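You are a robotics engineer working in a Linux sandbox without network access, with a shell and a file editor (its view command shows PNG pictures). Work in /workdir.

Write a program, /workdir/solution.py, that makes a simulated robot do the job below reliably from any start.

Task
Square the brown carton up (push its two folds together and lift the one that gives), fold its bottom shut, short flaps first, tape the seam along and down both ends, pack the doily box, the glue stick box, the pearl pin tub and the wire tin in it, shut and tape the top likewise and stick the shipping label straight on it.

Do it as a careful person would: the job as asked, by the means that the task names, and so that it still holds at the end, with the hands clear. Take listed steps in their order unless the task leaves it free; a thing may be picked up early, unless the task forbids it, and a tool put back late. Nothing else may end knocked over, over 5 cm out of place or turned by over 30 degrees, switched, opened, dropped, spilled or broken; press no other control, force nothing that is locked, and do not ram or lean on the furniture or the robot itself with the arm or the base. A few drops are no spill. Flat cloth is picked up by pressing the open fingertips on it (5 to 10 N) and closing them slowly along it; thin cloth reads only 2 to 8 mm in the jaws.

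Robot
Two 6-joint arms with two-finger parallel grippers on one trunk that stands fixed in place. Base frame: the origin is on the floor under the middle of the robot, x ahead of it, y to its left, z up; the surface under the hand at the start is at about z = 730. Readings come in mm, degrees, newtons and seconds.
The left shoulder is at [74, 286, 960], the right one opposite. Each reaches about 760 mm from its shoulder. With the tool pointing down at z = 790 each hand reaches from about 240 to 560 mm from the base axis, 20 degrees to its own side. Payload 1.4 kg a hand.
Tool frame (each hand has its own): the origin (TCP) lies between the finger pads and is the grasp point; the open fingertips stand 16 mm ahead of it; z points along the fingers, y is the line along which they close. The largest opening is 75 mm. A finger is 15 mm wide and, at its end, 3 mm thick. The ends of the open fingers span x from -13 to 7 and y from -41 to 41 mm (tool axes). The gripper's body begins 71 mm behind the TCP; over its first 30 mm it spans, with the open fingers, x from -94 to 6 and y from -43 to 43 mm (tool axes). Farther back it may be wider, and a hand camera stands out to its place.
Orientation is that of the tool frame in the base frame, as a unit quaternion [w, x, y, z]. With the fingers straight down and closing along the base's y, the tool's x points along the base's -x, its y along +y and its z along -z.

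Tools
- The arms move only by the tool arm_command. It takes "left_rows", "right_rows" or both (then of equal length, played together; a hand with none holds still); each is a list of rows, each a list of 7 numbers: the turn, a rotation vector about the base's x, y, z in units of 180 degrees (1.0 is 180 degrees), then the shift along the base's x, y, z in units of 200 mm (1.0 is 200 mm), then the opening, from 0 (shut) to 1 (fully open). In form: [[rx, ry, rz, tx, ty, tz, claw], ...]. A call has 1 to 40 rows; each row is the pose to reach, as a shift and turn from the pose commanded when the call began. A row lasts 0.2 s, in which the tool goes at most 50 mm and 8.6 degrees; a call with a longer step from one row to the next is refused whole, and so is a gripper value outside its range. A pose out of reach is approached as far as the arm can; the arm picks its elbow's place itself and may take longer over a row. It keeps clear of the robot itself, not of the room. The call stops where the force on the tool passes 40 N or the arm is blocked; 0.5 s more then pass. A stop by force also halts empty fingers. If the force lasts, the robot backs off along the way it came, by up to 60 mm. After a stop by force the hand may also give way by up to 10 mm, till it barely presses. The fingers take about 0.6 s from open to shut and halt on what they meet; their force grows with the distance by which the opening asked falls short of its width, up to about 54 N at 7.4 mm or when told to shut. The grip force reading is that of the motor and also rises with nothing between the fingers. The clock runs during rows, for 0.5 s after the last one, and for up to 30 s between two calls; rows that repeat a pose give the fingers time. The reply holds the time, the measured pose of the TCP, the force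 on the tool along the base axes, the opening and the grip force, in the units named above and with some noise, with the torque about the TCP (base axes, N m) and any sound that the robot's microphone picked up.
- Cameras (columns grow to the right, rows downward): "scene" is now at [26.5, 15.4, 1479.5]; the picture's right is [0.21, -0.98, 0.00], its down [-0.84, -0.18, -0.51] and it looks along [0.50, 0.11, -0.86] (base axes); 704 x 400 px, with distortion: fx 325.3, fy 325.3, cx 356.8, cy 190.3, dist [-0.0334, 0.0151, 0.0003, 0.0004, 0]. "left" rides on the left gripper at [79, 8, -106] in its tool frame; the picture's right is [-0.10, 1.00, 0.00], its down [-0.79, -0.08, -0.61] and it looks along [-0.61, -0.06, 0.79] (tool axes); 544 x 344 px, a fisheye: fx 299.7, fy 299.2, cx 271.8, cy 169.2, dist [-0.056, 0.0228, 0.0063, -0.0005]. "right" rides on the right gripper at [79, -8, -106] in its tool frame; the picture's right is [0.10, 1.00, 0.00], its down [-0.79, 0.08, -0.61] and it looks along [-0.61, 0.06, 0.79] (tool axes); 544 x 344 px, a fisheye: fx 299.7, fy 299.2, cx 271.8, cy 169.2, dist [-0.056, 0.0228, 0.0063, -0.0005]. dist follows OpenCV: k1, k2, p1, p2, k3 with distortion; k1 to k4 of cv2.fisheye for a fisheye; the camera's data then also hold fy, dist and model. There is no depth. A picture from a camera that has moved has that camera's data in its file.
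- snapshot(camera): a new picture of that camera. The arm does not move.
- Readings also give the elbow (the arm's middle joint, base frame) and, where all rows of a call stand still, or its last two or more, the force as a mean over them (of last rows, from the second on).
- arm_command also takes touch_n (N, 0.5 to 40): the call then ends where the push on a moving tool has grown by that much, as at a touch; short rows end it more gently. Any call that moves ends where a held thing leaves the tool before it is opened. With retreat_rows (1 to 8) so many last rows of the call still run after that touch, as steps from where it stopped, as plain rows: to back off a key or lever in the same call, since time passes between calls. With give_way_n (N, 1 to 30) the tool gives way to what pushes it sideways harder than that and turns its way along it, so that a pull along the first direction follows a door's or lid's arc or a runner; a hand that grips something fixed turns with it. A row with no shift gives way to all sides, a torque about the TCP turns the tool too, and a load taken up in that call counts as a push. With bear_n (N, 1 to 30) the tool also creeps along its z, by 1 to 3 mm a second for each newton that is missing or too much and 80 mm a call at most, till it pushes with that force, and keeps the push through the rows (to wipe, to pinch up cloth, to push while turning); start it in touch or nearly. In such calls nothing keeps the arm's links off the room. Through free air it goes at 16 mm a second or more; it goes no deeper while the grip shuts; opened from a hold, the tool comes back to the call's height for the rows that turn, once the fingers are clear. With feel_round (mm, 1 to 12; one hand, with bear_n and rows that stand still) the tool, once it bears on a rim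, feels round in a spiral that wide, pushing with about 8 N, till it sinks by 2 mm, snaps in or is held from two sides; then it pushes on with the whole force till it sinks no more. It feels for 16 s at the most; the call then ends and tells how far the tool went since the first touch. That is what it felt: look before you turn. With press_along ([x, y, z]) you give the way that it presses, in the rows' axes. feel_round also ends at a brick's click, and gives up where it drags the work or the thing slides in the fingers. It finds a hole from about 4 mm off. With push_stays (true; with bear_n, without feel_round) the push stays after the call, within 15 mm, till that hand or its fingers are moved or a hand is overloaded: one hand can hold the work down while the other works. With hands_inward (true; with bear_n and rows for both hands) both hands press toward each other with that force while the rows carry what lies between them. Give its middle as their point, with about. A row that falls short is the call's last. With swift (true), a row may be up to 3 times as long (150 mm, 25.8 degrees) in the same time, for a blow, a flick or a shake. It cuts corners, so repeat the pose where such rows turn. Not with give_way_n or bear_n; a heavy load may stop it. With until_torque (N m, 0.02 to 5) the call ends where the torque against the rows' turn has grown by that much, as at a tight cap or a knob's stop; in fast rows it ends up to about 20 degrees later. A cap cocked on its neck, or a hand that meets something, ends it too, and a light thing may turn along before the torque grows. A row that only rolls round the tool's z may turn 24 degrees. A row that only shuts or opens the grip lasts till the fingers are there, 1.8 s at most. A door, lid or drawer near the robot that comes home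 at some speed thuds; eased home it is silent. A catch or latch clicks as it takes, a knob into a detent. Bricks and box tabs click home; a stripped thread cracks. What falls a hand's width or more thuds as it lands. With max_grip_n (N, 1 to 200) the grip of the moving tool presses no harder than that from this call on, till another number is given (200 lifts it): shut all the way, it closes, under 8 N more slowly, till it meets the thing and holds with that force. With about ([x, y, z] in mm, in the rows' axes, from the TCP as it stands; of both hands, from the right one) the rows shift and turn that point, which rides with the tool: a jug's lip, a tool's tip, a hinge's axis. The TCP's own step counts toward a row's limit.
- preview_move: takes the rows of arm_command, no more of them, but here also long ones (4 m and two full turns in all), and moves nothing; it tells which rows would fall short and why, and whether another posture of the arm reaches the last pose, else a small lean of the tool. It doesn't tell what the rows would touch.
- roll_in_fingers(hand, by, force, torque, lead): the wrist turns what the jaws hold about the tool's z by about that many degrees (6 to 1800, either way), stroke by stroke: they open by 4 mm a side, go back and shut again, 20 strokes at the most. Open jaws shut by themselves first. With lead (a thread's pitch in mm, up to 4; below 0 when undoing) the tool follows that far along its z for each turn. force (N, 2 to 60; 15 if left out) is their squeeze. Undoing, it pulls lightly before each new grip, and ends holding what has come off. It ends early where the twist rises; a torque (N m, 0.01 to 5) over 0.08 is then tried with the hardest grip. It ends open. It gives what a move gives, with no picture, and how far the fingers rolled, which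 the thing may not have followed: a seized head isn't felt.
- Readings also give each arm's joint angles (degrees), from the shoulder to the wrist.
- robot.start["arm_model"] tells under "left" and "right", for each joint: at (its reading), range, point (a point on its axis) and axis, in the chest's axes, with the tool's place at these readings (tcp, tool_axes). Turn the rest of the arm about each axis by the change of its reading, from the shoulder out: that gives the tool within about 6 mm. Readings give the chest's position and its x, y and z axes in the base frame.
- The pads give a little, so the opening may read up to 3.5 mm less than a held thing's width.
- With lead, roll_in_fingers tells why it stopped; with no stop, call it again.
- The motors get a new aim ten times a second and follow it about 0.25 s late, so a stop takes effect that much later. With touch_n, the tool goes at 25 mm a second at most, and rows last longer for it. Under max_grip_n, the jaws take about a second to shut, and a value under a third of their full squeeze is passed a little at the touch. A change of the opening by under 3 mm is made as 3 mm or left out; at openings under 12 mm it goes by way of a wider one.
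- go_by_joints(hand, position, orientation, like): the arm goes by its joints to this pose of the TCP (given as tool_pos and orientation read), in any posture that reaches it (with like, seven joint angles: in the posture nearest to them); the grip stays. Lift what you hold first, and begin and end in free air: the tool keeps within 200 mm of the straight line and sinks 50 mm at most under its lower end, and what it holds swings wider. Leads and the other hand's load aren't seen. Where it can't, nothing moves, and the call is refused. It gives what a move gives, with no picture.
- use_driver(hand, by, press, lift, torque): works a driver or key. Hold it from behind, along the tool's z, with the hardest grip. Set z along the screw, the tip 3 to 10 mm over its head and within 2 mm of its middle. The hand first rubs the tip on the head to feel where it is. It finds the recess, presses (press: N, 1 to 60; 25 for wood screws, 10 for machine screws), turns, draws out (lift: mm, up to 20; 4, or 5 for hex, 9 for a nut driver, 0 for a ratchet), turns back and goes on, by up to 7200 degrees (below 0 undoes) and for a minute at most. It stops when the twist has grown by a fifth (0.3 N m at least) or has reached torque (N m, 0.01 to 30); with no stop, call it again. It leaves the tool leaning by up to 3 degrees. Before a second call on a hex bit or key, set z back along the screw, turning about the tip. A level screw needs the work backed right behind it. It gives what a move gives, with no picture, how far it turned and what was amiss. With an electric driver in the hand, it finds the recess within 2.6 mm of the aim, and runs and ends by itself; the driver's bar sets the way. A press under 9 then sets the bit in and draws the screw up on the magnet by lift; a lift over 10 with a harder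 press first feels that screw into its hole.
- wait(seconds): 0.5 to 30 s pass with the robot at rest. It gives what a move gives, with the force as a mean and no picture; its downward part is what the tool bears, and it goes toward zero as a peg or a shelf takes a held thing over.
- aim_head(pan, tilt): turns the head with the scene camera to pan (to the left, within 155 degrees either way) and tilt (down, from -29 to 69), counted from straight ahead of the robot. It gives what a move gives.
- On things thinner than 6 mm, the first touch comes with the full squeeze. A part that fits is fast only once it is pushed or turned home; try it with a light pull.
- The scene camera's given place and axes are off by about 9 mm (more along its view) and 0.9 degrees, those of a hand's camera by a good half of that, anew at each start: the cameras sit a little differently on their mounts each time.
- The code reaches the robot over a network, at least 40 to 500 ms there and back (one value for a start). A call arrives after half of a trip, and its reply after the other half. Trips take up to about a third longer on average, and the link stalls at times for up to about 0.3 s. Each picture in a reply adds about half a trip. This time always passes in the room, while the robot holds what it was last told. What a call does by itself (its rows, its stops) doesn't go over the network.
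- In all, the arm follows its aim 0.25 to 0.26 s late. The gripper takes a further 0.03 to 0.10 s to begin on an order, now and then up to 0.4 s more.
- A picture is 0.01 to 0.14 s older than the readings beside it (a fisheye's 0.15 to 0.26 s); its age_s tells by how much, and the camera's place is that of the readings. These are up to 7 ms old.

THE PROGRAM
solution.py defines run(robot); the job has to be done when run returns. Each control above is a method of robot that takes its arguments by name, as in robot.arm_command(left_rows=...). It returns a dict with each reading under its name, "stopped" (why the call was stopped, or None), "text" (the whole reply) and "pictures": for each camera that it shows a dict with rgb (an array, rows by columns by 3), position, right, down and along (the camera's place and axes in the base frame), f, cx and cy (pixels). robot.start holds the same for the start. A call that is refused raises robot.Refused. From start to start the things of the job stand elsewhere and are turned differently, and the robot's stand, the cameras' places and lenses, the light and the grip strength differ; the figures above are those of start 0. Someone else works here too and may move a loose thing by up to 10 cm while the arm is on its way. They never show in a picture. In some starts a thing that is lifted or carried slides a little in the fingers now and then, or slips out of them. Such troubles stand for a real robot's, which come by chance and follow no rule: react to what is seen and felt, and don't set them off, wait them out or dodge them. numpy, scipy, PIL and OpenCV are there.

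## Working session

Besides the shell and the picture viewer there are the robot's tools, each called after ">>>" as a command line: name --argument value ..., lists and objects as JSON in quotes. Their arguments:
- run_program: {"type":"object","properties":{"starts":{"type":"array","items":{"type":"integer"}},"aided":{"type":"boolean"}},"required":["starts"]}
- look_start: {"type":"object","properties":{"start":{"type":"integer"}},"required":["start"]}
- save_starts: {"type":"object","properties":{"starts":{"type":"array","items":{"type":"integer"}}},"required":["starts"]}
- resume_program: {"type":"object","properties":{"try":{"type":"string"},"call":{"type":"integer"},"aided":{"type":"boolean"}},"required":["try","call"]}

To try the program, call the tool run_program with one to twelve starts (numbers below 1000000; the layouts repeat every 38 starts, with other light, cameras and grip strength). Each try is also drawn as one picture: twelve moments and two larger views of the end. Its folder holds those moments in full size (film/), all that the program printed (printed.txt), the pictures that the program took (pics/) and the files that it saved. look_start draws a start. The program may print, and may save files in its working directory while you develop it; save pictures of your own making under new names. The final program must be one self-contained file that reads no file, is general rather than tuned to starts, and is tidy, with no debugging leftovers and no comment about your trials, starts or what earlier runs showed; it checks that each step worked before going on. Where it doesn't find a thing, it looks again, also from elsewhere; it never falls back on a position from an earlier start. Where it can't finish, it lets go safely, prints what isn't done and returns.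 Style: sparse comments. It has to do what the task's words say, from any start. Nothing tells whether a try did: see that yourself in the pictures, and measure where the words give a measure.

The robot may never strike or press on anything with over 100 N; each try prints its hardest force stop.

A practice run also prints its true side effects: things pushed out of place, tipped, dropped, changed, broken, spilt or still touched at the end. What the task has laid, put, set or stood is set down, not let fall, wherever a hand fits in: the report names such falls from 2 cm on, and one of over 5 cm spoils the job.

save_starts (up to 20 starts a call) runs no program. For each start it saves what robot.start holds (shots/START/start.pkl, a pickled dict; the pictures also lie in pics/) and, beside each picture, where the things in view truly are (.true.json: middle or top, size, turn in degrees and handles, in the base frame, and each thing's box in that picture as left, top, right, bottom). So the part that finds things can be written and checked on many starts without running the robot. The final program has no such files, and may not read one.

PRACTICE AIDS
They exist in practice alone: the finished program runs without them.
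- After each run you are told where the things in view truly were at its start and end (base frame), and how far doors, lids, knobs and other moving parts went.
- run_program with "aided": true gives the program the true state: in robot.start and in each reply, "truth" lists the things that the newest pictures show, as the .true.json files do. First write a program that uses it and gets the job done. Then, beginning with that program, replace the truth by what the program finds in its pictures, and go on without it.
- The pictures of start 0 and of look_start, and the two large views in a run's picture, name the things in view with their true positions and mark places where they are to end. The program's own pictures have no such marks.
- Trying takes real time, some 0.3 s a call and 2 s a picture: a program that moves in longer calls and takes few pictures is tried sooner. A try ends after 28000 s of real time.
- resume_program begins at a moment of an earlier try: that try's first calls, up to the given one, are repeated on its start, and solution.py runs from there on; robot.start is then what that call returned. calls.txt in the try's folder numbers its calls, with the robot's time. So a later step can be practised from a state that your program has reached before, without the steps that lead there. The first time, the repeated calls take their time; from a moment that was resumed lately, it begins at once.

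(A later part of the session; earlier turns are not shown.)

```bash
cd /workdir/dev; cat job.py
```

```text
from eyes import *

SIDE = {'left': -1, 'right': 1}
SQUARING = vec(380, -20, TABLE), -88.0
# Where the carton stands for its bottom, halfway through its turn, for packing and for its top.
BENCH, HALFWAY, PACKING, FINISH = (vec(x, y, TABLE) for x, y in ((405, -56), (436, -30), (355, 0), (436, -52)))
YAW = -45.0
DRAG_JAWS = 24


def fold_poses(c, yaw, gap):
    """Fingertips at the flat carton's two folds."""
    u = heading(yaw)
    return {'left': (c - u * (LENGTH / 2 + 11 + gap), down(yaw + 90, 0, -35)),
            'right': (c + u * (LENGTH / 2 + WIDTH + 11 + gap), down(yaw + 90, 0, 30))}


def clamp_poses(middle, yaw, swing, gap):
    """Fingertips on the end walls: the hands' poses and the tips' places."""
    u = heading(yaw)
    T = turn(u, swing)
    R = {'left': T @ turn(u, -50) @ down(yaw + 90, 0, -30), 'right': T @ down(yaw, -8)}
    tip = {h: middle + u * SIDE[h] * (LENGTH / 2 + BOARD + gap) for h in HANDS}
    return {h: (tip[h] - R[h] @ corner, R[h], tip[h]) for h, corner in (('left', vec(0, -3, 16)), ('right', vec(7, 0, 16)))}


def under(poses, height):
    """Prisms under those parts of the hands that come lower than this."""
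    balls = hand_balls(10)
    return np.array([(x, y, 0, 2 * r, 2 * r, r, 99) for p, R, *_ in poses
                     for (x, y, z), r in zip(p + balls[:, :3] @ R.T, balls[:, 3]) if z - r < TABLE + height + 8]).reshape(-1, 7)


def squaring_zone(c, yaw, height):
    return np.vstack([prisms(FLAT, c, yaw), under([(p + Z * 16, R) for p, R in fold_poses(c, yaw, 24).values()], height)])


def turning_zone():
    v = heading(YAW + 90)
    return np.vstack([prisms(CARTON, c, YAW) for c in (BENCH, HALFWAY + v * 5, HALFWAY - v * 40, PACKING, FINISH)])


class Hands:
    def __init__(self, rig, eyes):
        self.rig, self.eyes, self.home = rig, eyes, rig.home

    def press(self, h, p, R, force, at=None):
        return self.rig.kin[h].pressing(p, R, force, at)

    def touch_down(self, h, depth=45):
        """Lowers a hand until it touches; returns the TCP's place there."""
        p, R = self.rig.aim[h]
        self.rig.feel(h, [(p - Z * depth, R)], 6, 30, 4)
        return self.rig.pose(h)[0]

    def bear(self, h, force):
        """Raises or lowers a hand that rests on something till it presses about so hard; returns by how much."""
        total = 0.0
        for _ in range(6):
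            self.rig.wait(0.5)
            step = float(np.clip((self.rig.force(h)[2] - force) / 3.5, -3, 4))
            if abs(step) < 0.8:
                break
            self.rig.shift(h, Z * step)
            total += step
        return total

    def arrive(self, goals, above=55):
        self.rig.follow({h: [(*self.rig.eased(h, p + Z * above, R), jaws), (p + Z * 25, R), (p, R)]
                         for h, (p, R, jaws) in goals.items()})


class Dragger(Hands):
    def fits(self, h, poses, jaws, blocks):
        """How well a hand can take these poses among these prisms; not at all if below 0."""
        margin = min(self.rig.kin[h].margin(*pose) for pose in poses) - 4
        if margin < 0:
            return margin
        room = min(clearance(*pose, jaws, blocks) for pose in poses) - 3
        return room if room < 0 else min(margin, 14) + 2 * min(room, 12)

    def drag_plan(self, name, top, good, blocks):
        """The shortest way to draw a thing, with fingertips on this point of it, to a place for which good(c, yaw) holds."""
        eyes = self.eyes
        c, yaw = eyes.places[name]
        body = footprint(prisms(eyes.lies[name], c, yaw), 30)
        tight = min(gaps(body, blocks).min(), 10) - 3
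        inside = room_in(eyes.extent)

        def fit(h, R, way):
            return self.fits(h, [(top + by - R[:, 2] * 16, R) for by in way], DRAG_JAWS, blocks)

        postures = [(abs(pitch) + 2 * abs(roll) + abs(way) / 4 + np.linalg.norm(top - self.rig.kin[h].base) / 10, h,
                     down(bearing(top - self.rig.kin[h].base) + way, pitch, roll))
                    for h, way, pitch, roll in product(HANDS, range(-90, 91, 30), (-20, 0, 20, 35, 50, 60), (-25, 0, 25))]
        postures = [(h, R) for _, h, R in sorted(postures, key=lambda k: k[0]) if fit(h, R, (0 * Z, Z * 30)) >= 0]
        for far, way in product(range(60, 341, 40), range(0, 360, 20)):
            path = np.outer(np.linspace(0, far, far // 30 + 1), heading(way))
            if (inside[cells(top + path[-1])] > 45 and gaps(body + path[:, None], blocks).min() > tight
                    and good(c + path[-1], yaw) and good(c + path[-1] * (1 - 25 / far), yaw)):
                for h, R in postures:
                    if fit(h, R, path[::-1]) >= 0:
                        return h, R, top, path[-1]
        return None

    def drag(self, name, h, R, top, by):
        rig = self.rig
        p = top - R[:, 2] * 16
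        rig.follow({h: [(*rig.eased(h, p + Z * 200, R), 75), rig.eased(h, p + Z * 80, R, 4)]}, step=40, spin=8)
        c = self.eyes.places[name][0]
        p = p + self.eyes.confirm(h, name, 0.4)[0] - c
        rig.move(h, p + Z * 28, R, DRAG_JAWS)
        rig.shift(h, rig.lag(h) * [1, 1, 0])
        p = self.touch_down(h)
        rig.move(h, *self.press(h, p, R, -Z * 10))
        p[2] += self.bear(h, 10)
        pull = unit(by) * 5
        rig.follow({h: [self.press(h, p + by * t, R, pull * share - Z * 10) for t, share in ((0, 1), (0.5, 1), (1, 1), (1, 0))]}, step=10)
        rig.move(h, rig.pose(h)[0] + Z * 10, R)
        rig.rise(h, 90)


class Folder(Hands):
    def slide_flat(self, c, yaw, goal, goal_yaw):
        rig = self.rig
        R = {h: down((yaw + goal_yaw) / 4 + 45, 0, SIDE[h] * 20) for h in HANDS}
        along = {'left': -45, 'right': 185}
        u, v = axes(yaw)
        across = {h: float(np.clip((300 - (c + u * along[h])[0]) / v[0], 10, 90)) for h in HANDS}

        def spot(h, t):
            u, v = axes(yaw + (goal_yaw - yaw) * t)
            return c + (goal - c) * t + u * along[h] + v * across[h]

        rig.follow({h: [(*rig.eased(h, spot(h, 0) + Z * 150, R[h]), 0), (spot(h, 0) + Z * 48, R[h])] for h in HANDS}, step=40)
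        self.eyes.expect(lying, c, yaw, 2, 20)
        z = {h: self.touch_down(h)[2] - TABLE for h in HANDS}
        paths = {h: [] for h in HANDS}
        for t in [0, 0, *np.linspace(0, 1, 14), 1]:
            for h in HANDS:
                way = spot(h, 1) - spot(h, 0)
                drag = 2.5 * min(1, t * 4) * way / max(15, np.linalg.norm(way))
                paths[h].append(self.press(h, spot(h, t) + Z * z[h], R[h], drag - Z * 5))
        rig.follow(paths)
        rig.follow({h: [(rig.pose(h)[0] + Z * dz, R[h]) for dz in (0, 30)] for h in HANDS})

    def square_up(self, c, yaw):
        """Pushes the folds together, and the one that rises over till the carton stays square."""
        rig = self.rig
        u = heading(yaw)
        R = {h: pose[1] for h, pose in fold_poses(c, yaw, 0).items()}
        jaws = {'left': 0, 'right': 10}

        def beside(h, gap, up):
            return fold_poses(c, yaw, gap)[h][0] + Z * up

        rig.follow({h: [(*rig.eased(h, beside(h, 24, 110), R[h]), jaws[h]), (beside(h, 24, 38), R[h])] for h in HANDS}, step=40)
        self.eyes.expect(lying, c, yaw, 2)
        z = {h: self.touch_down(h)[2] - TABLE for h in HANDS}
        way = ((26, 3, 0, 0), (24, 3, 0, 0), (4, 3, 0, 0), (0, 1, 2, 0), (0, 0, 4, 1.5), (0, 0, 7, 2.5), (0, 0, 9, 2.5))
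        rig.follow({h: [self.press(h, beside(h, gap, z[h] + up), R[h], -u * SIDE[h] * push - Z * weight)
                        for gap, up, push, weight in way] for h in HANDS}, step=6)
        a, b = (rig.pose(h)[0] for h in HANDS)
        hinge = b - WIDTH * tilted(u, Z, 2)

        def arc(plan):
            push = [f * tilted(u, Z, 0.6 * (t - 2)) for t, f in plan]
            rig.follow({'left': [self.press('left', a, R['left'], u * np.dot(f, u) - Z * 2.5) for f in push],
                        'right': [self.press('right', hinge + WIDTH * tilted(u, Z, t), R['right'], -f)
                                  for (t, _), f in zip(plan, push)]})

        arc([(2, 13), (3, 16), (5, 17), (8, 17), (12, 17), (16, 16), (20, 15), (25, 14), (30, 12), (35, 11), (40, 10)])
        if np.dot(rig.pose('right')[0] - rig.pose('left')[0] - (b - a), u) > -15:
            raise Upset("the carton's fold didn't rise")
        arc([(t, np.interp(t, (40, 60, 90), (10, 7, 5))) for t in range(45, 91, 5)])
        hinge += u * np.dot(rig.pose('left')[0] - a, u) + Z * self.bear('right', 6)
        a = rig.pose('left')[0]
        rig.follow({'left': [(a - u * back + Z * up, R['left']) for back, up in ((12, 8), (35, 80), (170, 200))]})
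        rig.follow({'right': [self.press('right', hinge + WIDTH * tilted(u, Z, t), R['right'], -Z * 3) for t in range(94, 135, 4)]})
        rig.wait(1)
        rig.follow({'right': [(hinge + WIDTH * tilted(u, Z, t) + 4 * tilted(u, Z, t - 90), R['right']) for t in range(130, 79, -5)]})
        rig.shift('right', Z * 60 + u * 30)

    def stand_up(self, c, yaw, level, goal, check):
        """Lifts the lying carton by its near upper flap and stands it on its far end, with the upper hinges at this level."""
        rig = self.rig
        start = c + heading(yaw + 90) * (level - HEIGHT / 2)
        end = goal - heading(YAW + 90) * (WIDTH / 2 + BOARD)

        def hold(tilt, slack=0, lift=0, back=0):
            u, v = axes(np.interp(tilt, (30, 85), (yaw, YAW)))
            edge = start + (end - start) * np.interp(tilt, (28, 65), (0, 1)) + Z * lift
            T = turn(u, -tilt)
            p = edge + T @ (-v * (level + 41) + Z * (WIDTH + 1.5 * BOARD) - u * 15)
            z = -T @ tilted(-v, Z, slack)
            R = frame(tilted(z, u, 24 if level == TALL else 44), np.cross(u, z))
            return p - R[:, 2] * back, R

        p, R = hold(0, 30, 0, 75)
        rig.follow({'left': [(p + Z * 60, R, 75), (p, R)]})
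        check()
        rig.move('left', *hold(0, 30))
        rig.follow({'left': [(*hold(30 * k, 30 - 30 * k), 75 - 75 * k) for k in np.linspace(0, 1, 9)]}, max_grip_n=30)
        rig.grip('left', 0, 30)
        rig.follow({'left': [hold(t, 0, np.interp(t, (30, 35, 60, 90), (15, 25, 40, 50))) for t in range(30, 91, 5)]},
                   step=20, spin=5, carrying=True)
        self.touch_down('left', 70)
        rig.grip('left', 50)
        rig.shift('left', Z * 55 - heading(YAW) * 30)

    def fold(self, h, hinge, inward, posture, last, holder, long=False, twist=0.0):
        """Pushes a flap round its hinge with a fingertip; posture(tip, deg) gives the hand's pose for that."""
        rig = self.rig
        lag = 0.0
        held, was = rig.aim[holder], rig.pose(holder)[0]
        for stage in ((-15, -5, 3, 10, 16, 22, 28), (35, 45), (*range(55, last, 12), last)):
            paths = {h: [], holder: []}
            for deg in stage:
                if long:
                    tip = inward * 49 * math.sin(math.radians(deg)) + Z * np.interp(deg, (25, 45, 60, 90), (48, 37, 27, 1))
                else:
                    tip = np.interp(deg, (0, 65, 120), (52, 51, 48)) * tilted(Z, inward, deg)
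                strength = np.interp(deg, (-5, 25, 60), (0, 9, 8) if long else (0, 6, 5))
                force = strength * tilted(inward, -Z, min(deg + (0 if long else 15), 90))
                p, R, jaws = posture(hinge + tip - 2 * tilted(inward, -Z, deg), deg)
                paths[h].append((*self.press(h, p + inward * lag * np.interp(deg, (45, 90), (1, 0.3)), R, force), jaws))
                turned = turn(Z, np.interp(deg, (3, 22), (0, twist))) @ held[1]
                paths[holder].append(self.press(holder, held[0], turned, -force * [1, 1, 0], p))
            rig.follow(paths, step=12)
            lag += np.dot(p - rig.pose(h)[0] + rig.pose(holder)[0] - was, inward)
            trace('fold', h, long, deg, round(lag), rig.pose(holder)[0] - was, rig.force(h))

    def shut(self, c, yaw, skew, level):
        """Folds the four upper flaps, whose long hinges are at this level, short flaps first."""
        rig = self.rig
        u, v = axes(yaw)
        short = {h: c + Z * (level - BOARD) + u * SIDE[h] * (LENGTH + BOARD) / 2 for h in HANDS}
        R = down(yaw + 90, 25, 6)

        def astride_end(inward, up, jaws):
            return short['right'] - u * inward + Z * up - R[:, 2] * 16 - R[:, 1] * jaws / 2, R, jaws

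        # The right short flap is creased against its wall, so that it stays down by itself.
        first = {'right': astride_end(-28, 46, 70), 'left': (short['left'] + 45 * tilted(Z, -u, 6), down(yaw + skew, 20, -6), 70)}
        rig.follow({h: [(*rig.eased(h, p + Z * 70, turned), jaws)] for h, (p, turned, jaws) in first.items()}, step=40)
        self.eyes.expect(lambda *at: upright(*at, level, OPEN), c, yaw, skew)
        self.arrive(first)
        rig.grip('left', 0)
        self.fold('right', short['right'], -u, lambda tip, deg: (tip - R[:, 2] * 16 + u * 38, R, 70), 110, 'left', twist=90 - skew)
        rig.follow({'right': [astride_end(36, -32, 50), astride_end(26, -38, 34), astride_end(16, -38, 18)]}, step=6, max_grip_n=200)
        rig.wait(1.5)
        rig.follow({'right': [astride_end(*k) for k in ((26, -38, 36), (38, -28, 56), (44, -8, 70), (44, 25, 70), (30, 95, 70))]}, step=14)
        self.arrive({'right': (c + Z * (level + 45) - v * (WIDTH + BOARD) / 2 + u * 62, down(yaw, 15), 70)})
        rig.grip('right', 0)
        rig.grip('left', 40)
        rig.rise('left', 55)

        # The left hand straddles the far long flap: one finger folds the short flap, the other will back the carton.
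        def astride_side(tip, deg):
            R = down(yaw, np.interp(deg, (30, 80), (35, 12)))
            return tip - R[:, 2] * 16 - R[:, 0] * np.interp(deg, (30, 80), (-8, 4)) + v * 50, R, 62

        self.arrive({'left': astride_side(short['left'] - u * 25 + Z * 48, 0)})
        self.fold('left', short['left'], u, astride_side, 92, 'right')
        rig.grip('right', 40)
        rig.rise('right', 60)

        along = float(np.clip(np.dot(rig.pose('left')[0] - c, u), -65, -30))
        near, far = (c + Z * level + v * side * (WIDTH + BOARD) / 2 + u * along for side in (-1, 1))

        def corner(tip, deg):
            R = down(yaw, 0, 45)
            return tip - R[:, 2] * 16 - R[:, 1] * 36, R, 72

        rig.move('right', *corner(near - v * 45 + u * 80 + Z * 115, 0))
        self.arrive({'right': corner(near - v * 32 + Z * 48, 0)}, 30)
        self.fold('right', near, v, corner, 90, 'left', long=True)
        rig.move('right', *self.press('right', *rig.pose('right'), -Z * 12 + v))
        far = far + v * np.clip(np.dot(rig.pose('left')[0] - far, v) + 29, 0, 25)
        trace('far', np.dot(far - c, v) - (WIDTH + BOARD) / 2)

        def closed(tip, deg):
            R = down(yaw, 40)
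            return tip - R[:, 2] * 16 - R[:, 0] * 4 - v * 2, R, 0

        p, held = rig.pose('left')
        rig.follow({'left': [(p, held), (p + Z * 25, down(yaw, 20)), (p + Z * 55, down(yaw, 35)),
                             (far + Z * 105 + v * 10, down(yaw, 45), 62),
                             closed(far + v * 38 + Z * 90, 0), closed(far + v * 34 + Z * 48, 0)]}, step=20)
        self.fold('left', far, -v, closed, 90, 'right', long=True)
        rig.wait(2)
        rig.follow({'left': [closed(far - v * back + Z * up, 0) for back, up in ((40, 25), (20, 55), (-10, 120))],
                    'right': [corner(near + v * back + Z * up, 0) for back, up in ((40, 25), (20, 55), (-10, 120))]}, step=14)

    def carry(self, way, check):
        """Clamps the end walls between both hands and leads them along a way of (middle, yaw, swing)."""
        rig = self.rig

        def clamp(at, gap=0.0, push=0.0, up=0.0):
            poses = clamp_poses(at[0] + Z * up, *at[1:], gap)
            return {h: (*self.press(h, p, R, -heading(at[1]) * SIDE[h] * push, tip), 0) for h, (p, R, tip) in poses.items()}

        def go(*poses, **options):
            rig.follow({h: [p[h] for p in poses] for h in HANDS}, **options)

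        def clear(at, up):
            return {h: (*rig.eased(h, *pose[:2]), pose[2]) for h, pose in clamp(at, 26, 0, up).items()}

        first, last = way[0], way[-1]
        go(clear(first, 170), step=40)
        check()
        go(clear(first, 70), clamp(first, 18), step=35)
        go(clamp(first, 0, 2.5), clamp(first, 0, 9), step=6)
        go(*(clamp(at, 0, 9) for at in way), step=12, spin=5)
        go(clamp(last, 0, 4), clamp(last), clamp(last, 20), step=8)
        go(clear(last, 70), clear(last, 170), step=35)

    def slide(self, c, yaw, goal, height, check):
        """Pushes the carton over the table, clamped at this height."""
        def swing(at):
            return np.interp(at[0], (300, 400), (12, 35))

        way = [(c + (goal - c) * t + Z * height, yaw + (YAW - yaw) * t) for t in np.linspace(0, 1, 9)]
        self.carry([(at, way_yaw, swing(at)) for at, way_yaw in way], check)

    def tip(self, c, yaw, check):
        """A quarter turn away from the robot: most of it in the air, the rest over the carton's lower edge."""
        # The axis lies nearer than the centre of mass, so that the weight helps.
        nearer, before = 42, 105
        after, v = WIDTH / 2 + BOARD + nearer, heading(YAW + 90)
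        reach, goal = math.hypot(before, after), HALFWAY - v * 20
        start, end = c - heading(yaw + 90) * nearer, goal - v * after * 0.4
        way = [(start + (end - start) * t + Z * np.interp(t, (0, 0.1, 0.5), (before, before + 25, reach + 8)),
                yaw + (YAW - yaw) * t, 70 - 64 * t) for t in np.linspace(0, 1, 11)]
        way += [(goal - v * after * back + Z * up, YAW, 6)
                for back, up in ((0.33, 0.94 * reach), (0.16, 0.85 * reach), (0, after + 4), (0, after - 5))]
        self.carry(way, check)
```

```bash
cd /workdir/dev; cat tape.py
```

```text
from job import *

# In the gun's frame, whose origin is its middle at the handle's height.
ROLLER, ROLL, GUN_CENTRE = vec(140.5, -49.5, 0), vec(36.5, 10, 0), vec(20, -5, 0)
TAPING_GRIP = vec(-50, -17, 2), down(180, -20)
FLIPPING_GRIP, FLIPPED_GRIP = (vec(-105, 17, 1), down(0, 40)), (vec(-105, -17, 1), down(180, -25))
FLIPPING = vec(420, -430, 1040)
HANDLE, GUN_WEIGHT = 29.0, 4.3


def gun_grip(gun, grip):
    """The right hand's pose on the gun, which lies at this place."""
    T = turn(Z, gun[1])
    return gun[0] + Z * HANDLE + T @ grip[0], T @ grip[1]


def seam_share(view, c, yaw, level):
    """How much of the seam shows tape."""
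    right, _, area = view.inside('tape', c + block(0, 0, 190, 20, level + 2, level + 2) @ turn(Z, yaw).T)
    return right / area


def leg_share(view, c, yaw, level, side):
    """How much of the lane down an end wall has a stronger colour than the card beside it."""
    def warmth(*across):
        pts = [[(side * (LENGTH / 2 + BOARD), y, level - depth) for y in across] for depth in range(8, 34, 3)]
        px = view.cam.project(c + np.array(pts) @ turn(Z, yaw).T)
        return np.median(map_coordinates(view.cam.warmth, px.T[::-1], order=1), 0)

    return np.mean(warmth(*range(-12, 13, 3)) > 1.12 * np.median(warmth(*range(-60, -39, 3))))


class Taper(Dragger):
    hold = None  # the tool's pose in the gun's frame while the gun is in the hand

    def gun_fits(self, gun, grip, blocks, lie=GUN, heights=(0, 70)):
        p, R = gun_grip(gun, grip)
        return self.fits('right', [(p + Z * up, R) for up in heights], 55, np.vstack([blocks, prisms(lie, *gun)[1:]]))

    def gun_grips(self, gun, lie, blocks):
        """The grips by which the gun can be lifted from this place, the best first."""
        if footprint(prisms(lie, *gun))[:, 0].min() < 168:
            return []
        across = -17 if lie == GUN else 17
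        grips = [(self.gun_fits(gun, (vec(x, across, 1), down(way, pitch)), blocks, lie), abs(x) / 2 + abs(pitch - usual) / 3,
                  vec(x, across, 1), down(way, pitch))
                 for x, (way, usual), pitch in product((-60, -80, -100), ((0, 25), (180, -20)), (-20, -5, 10, 25, 40, 55))]
        return [g[2:] for g in sorted(grips, key=lambda g: g[1] - g[0]) if g[0] >= 0]

    def parking(self, near, grips):
        """A place near this one where the gun can be laid down with one of these grips and taken for taping; and that grip."""
        eyes = self.eyes
        fixed = eyes.blocks(GUN, CARTON, FLAT, *SIZE)
        avoid = np.vstack([turning_zone(), fixed])
        items = [footprint(prisms(name, *eyes.places[name])) for name in SIZE if name in eyes.places]
        inside = room_in(eyes.extent)
        spots = []
        for way, x, y in product((64, 72, 56), range(300, 661, 20), range(-600, -219, 20)):
            roll = vec(x, y, TABLE)
            park = roll - turn(Z, way) @ ROLL, way
            body = prisms(GUN, *park)
            if inside[cells(roll)] > 48 and gaps(footprint(body), avoid).min() > 14:
                spots.append((np.linalg.norm(roll - near[0] - turn(Z, near[1]) @ ROLL) + abs(way - 64) * 2
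                              + 70 * sum(gaps(p, body).min() < 18 for p in items), park))
        parks = [park for _, park in sorted(spots, key=lambda s: s[0])
                 if min(self.rig.kin['right'].margin(p + Z * up, R) for p, R in [gun_grip(park, TAPING_GRIP)] for up in (0, 80, 150)) > 7]
        lie = eyes.lies[GUN]
        if lie != GUN:
            parks = [park for park in parks
                     if self.gun_fits(park, FLIPPING_GRIP, fixed, lie) > 6 and self.gun_fits(park, FLIPPED_GRIP, fixed) > 6]
        for grip, park in product(grips, parks):
            if self.gun_fits(park, grip, fixed, lie, (0, 80, 150)) > 3:
                return park, grip
        raise Stuck('there is no room to turn the tape gun round')

    def take_gun(self, grip):
        rig, eyes = self.rig, self.eyes
        p, R = gun_grip(eyes.places[GUN], grip)
        high = 150 if gaps(np.linspace(rig.aim['right'][0], p + Z * 150, 9), eyes.blocks(GUN)).min() > 90 else 240
        rig.follow({'right': [(*rig.eased('right', p + Z * high, R, 6), 70), (p + Z * 55, R)]}, step=45, spin=8)
        c, yaw = gun = eyes.confirm('right', GUN)
        p, R = gun_grip(gun, grip)
        if not rig.feel('right', [(p + rig.lag('right') * [1, 1, 0], R, 55)], 15, 8):
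            rig.settle('right', p, step=4, touch_n=15)
        if rig.pose('right')[0][2] > p[2] + 8:
            raise Upset("the hand met something over the gun's handle")
        rig.grip('right', 0)
        if not 12 < rig.opening('right') < 30:
            raise Upset("the gun's handle isn't in the fingers")
        p, R = rig.pose('right')
        T = turn(Z, bearing(R[:, 1]) - bearing(grip[1][:, 1]))
        at = T.T @ (p - c - Z * HANDLE)
        self.hold_gun((vec(at[0], grip[0][1], at[2]), T.T @ R))
        rig.move('right', p + Z * 70, R, step=15, carrying=True)

    def hold_gun(self, grip):
        self.hold = grip
        self.rig.kin['right'].load = (GUN_WEIGHT, grip[1].T @ (GUN_CENTRE - grip[0])) if grip else (0.0, 0 * Z)

    def carry_gun(self, gun):
        """Brings the gun over a place, high enough for what stands on the way."""
        rig = self.rig
        start, goal = rig.aim['right'], gun_grip(gun, self.hold)
        body = (footprint(prisms(self.eyes.lies[GUN], Z * TABLE, 0), 40) - Z * (TABLE + HANDLE) - self.hold[0]) @ self.hold[1]
        for up in (70, 130, 190, 250):
            ends = [(p * [1, 1, 0] + Z * (goal[0][2] + up), R) for p, R in (start, goal)]
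            way = [rig.kin['right'].between(*ends, t) for t in np.linspace(0, 1, 12)]
            if min(gaps(p + body @ R.T, self.eyes.blocks(GUN)).min() for p, R in way) > 12:
                break
        rig.follow({'right': [rig.eased('right', *end, 3) for end in ends]}, carrying=True)

    def flip_gun(self, yaw):
        """Lets the upturned gun swing down between the loosened fingers, and brings it up on their other side."""
        rig = self.rig
        out = bearing(FLIPPING - rig.kin['right'].base)
        rig.follow({'right': [(rig.aim['right'][0] + Z * 70, down(yaw - 15, 35)), (FLIPPING, down(out, 25))]}, carrying=True)
        for force in (36, 24, 15, 9):
            rig.grip('right', 0, force)
            rig.wait(0.8)
        rig.move('right', FLIPPING, down(out, 73), spin=4)
        rig.wait(1)
        rig.grip('right', 0)
        if rig.opening('right') < 12:
            raise Upset('the gun has slipped out')
        self.hold_gun((self.hold[0] * [1, -1, 1], FLIPPED_GRIP[1]))
        self.eyes.lies[GUN] = GUN
        swing = ((0, 55, -10), (0.15, 40, -35), (0.3, 28, -60), (0.5, 15, -95), (0.7, 0, -130), (1, -25, -170))
        rig.follow({'right': [(FLIPPING + Z * up, down(out + (yaw - 180 - out) * t, pitch)) for t, pitch, up in swing]},
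                   spin=5, carrying=True)

    def lay_gun(self, gun):
        rig = self.rig
        p, R = gun_grip(gun, self.hold)
        rig.follow({'right': [(p + Z * 70, R), (p + Z * 46, R), (p + Z * 22, R)]}, step=22, carrying=True)
        rig.feel('right', [(p + rig.lag('right') * [1, 1, 0], R)], 15, 8)
        self.hold_gun(None)
        self.eyes.places[GUN] = gun
        rig.move('right', *rig.pose('right'))
        rig.grip('right', 55)
        rig.rise('right', 90, step=20)

    def tape(self, c, yaw, level, flaps):
        """Runs the gun up the right wall, along the seam and down the left wall, while the left hand holds the carton."""
        rig = self.rig
        u, v = axes(yaw)
        top = c + Z * (level + BOARD / 2)
        end = LENGTH / 2 + BOARD + 13
        low, offset = -55 if level == TALL else -45, 0.0

        def gun(along, up, tilt, force=0 * Z):
            x = -tilted(Z, -u, tilt)
            G = np.column_stack([x, cross(-v, x), -v])
            at = top + u * (along + np.interp(along, (-end, end), (0.4, 1)) * offset) + Z * up
            return self.press('right', at + G @ (self.hold[0] - ROLLER), G @ self.hold[1], force, at)

        def roller():
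            p, R = rig.pose('right')
            return turn(Z, -yaw) @ (p + R @ self.hold[1].T @ (ROLLER - self.hold[0]) - top)

        def across(up, force=0 * Z):
            R, tip = down(yaw, 42), top - u * 65 + Z * up
            return *self.press('left', tip - R[:, 2] * 16 - R[:, 0] * 7, R, force, tip), 56

        def beside(up, force=0 * Z):
            R, tip = down(yaw, 44, -35), top - u * 55 + v * 58 + Z * up
            return *self.press('left', tip - R[:, 2] * 16, R, force, tip), 0

        def draw(holder, *way):
            rig.follow({'right': [gun(*w) for w in way],
                        'left': [holder(rest, -Z * 14 - 0.8 * u * np.dot(w[3], u)) for w in way]}, step=7, carrying=True)

        rig.shift('right', Z * 70, carrying=True)
        rig.follow({'left': [across(130)]}, step=40)
        self.eyes.expect(lambda *at: upright(*at, level, flaps), c, yaw, 90)
        rig.follow({'left': [across(60)]}, step=40)
        rig.follow({'left': [across(up, -Z * f) for up, f in ((35, 2), (15, 10), (9, 14))]}, step=8)
        rest = 9 + self.bear('left', 20)
        rig.follow({'right': [gun(end + 70, 60, -5), gun(end + 35, low, -10)]}, carrying=True)
        draw(across, (end + 12, low, -10, 0 * Z), (end, low, -10, -u * 6))
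        offset = np.clip(roller()[0] + 5 - end, -14, 8)  # the wall tells where the roller truly is
        trace('wall', roller(), rig.force('right') @ u)
        draw(across, (end, -15, -10, -u * 6), (end, -5, -8, -u * 2), (end - 2, 8, -3, 0 * Z), (end - 10, 18, 3, 0 * Z))
        for inward in (30, 46):
            draw(across, (end - inward + 8, 18, 6, 0 * Z), (end - inward, 18, 8, 0 * Z), (end - inward - 2, 13, 10, -Z * 6))
            trace('top', roller(), rig.force('right'))
            if roller()[2] > 3:
                break
        draw(across, (15, 13, 10, -Z * 6))
        p, R = across(50)[:2]
        rig.follow({'left': [across(0), across(25), (p - u * 30 + v * 30, R), beside(45)]}, step=14)
        rig.follow({'left': [beside(12), beside(7, -Z * 14)]}, step=8)
        rest = 7 + self.bear('left', 16)
        draw(beside, (-50, 13, 22, -Z * 6), (-85, 13, 32, -Z * 6))
        low += (sunk := np.clip(roller()[2] - 11, -8, 8))
        draw(beside, (-96, 13, 36, -Z * 5), (-106, 13, 41, -Z * 4), (-end - 3, 12, 46, 0 * Z), (-end - 12, -2, 51, 0 * Z),
             (-end - 8, sunk - 21, 55, 0 * Z))
        draw(beside, (-end, sunk - 21, 55, u * 5))
        draw(beside, (-end, low, 55, u * 5))
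        trace('left wall', roller(), rig.force('right') @ u, sunk)
        # Tilting the gun back brings its blade onto the tape.
        for tilt in (48, 42, 36, 30):
            draw(beside, (-end, low, tilt, u * 4))
        draw(beside, (-end - 25, low, 30, 0 * Z))
        rig.follow({'left': [beside(0), beside(40), rig.eased('left', beside(70)[0] + v * 70 - u * 20, beside(70)[1])]})
        self.home('left')
        rig.follow({'right': [gun(-end - 25, 40, 20), gun(0, 70, 10), gun(200, 70, 0)]}, carrying=True)

    def taped(self, c, yaw, level):
        """The shares of the seam and of the lanes down the left and the right wall that show tape."""
        shares = [seam_share(self.eyes.look(), c, yaw, level)]
        for h, along, across, way in (('left', -188, 0, 0), ('right', 170, -40, 140)):
            p = c + turn(Z, yaw) @ vec(along, across, level + 35)
            self.rig.follow({h: [(*self.rig.eased(h, p + Z * up, down(yaw + way, 15)), 75) for up in (60, 0)]}, step=45, spin=8)
            shares.append(leg_share(self.eyes.view(h), c, yaw, level, SIDE[h]))
            self.home(h)
        return shares
```

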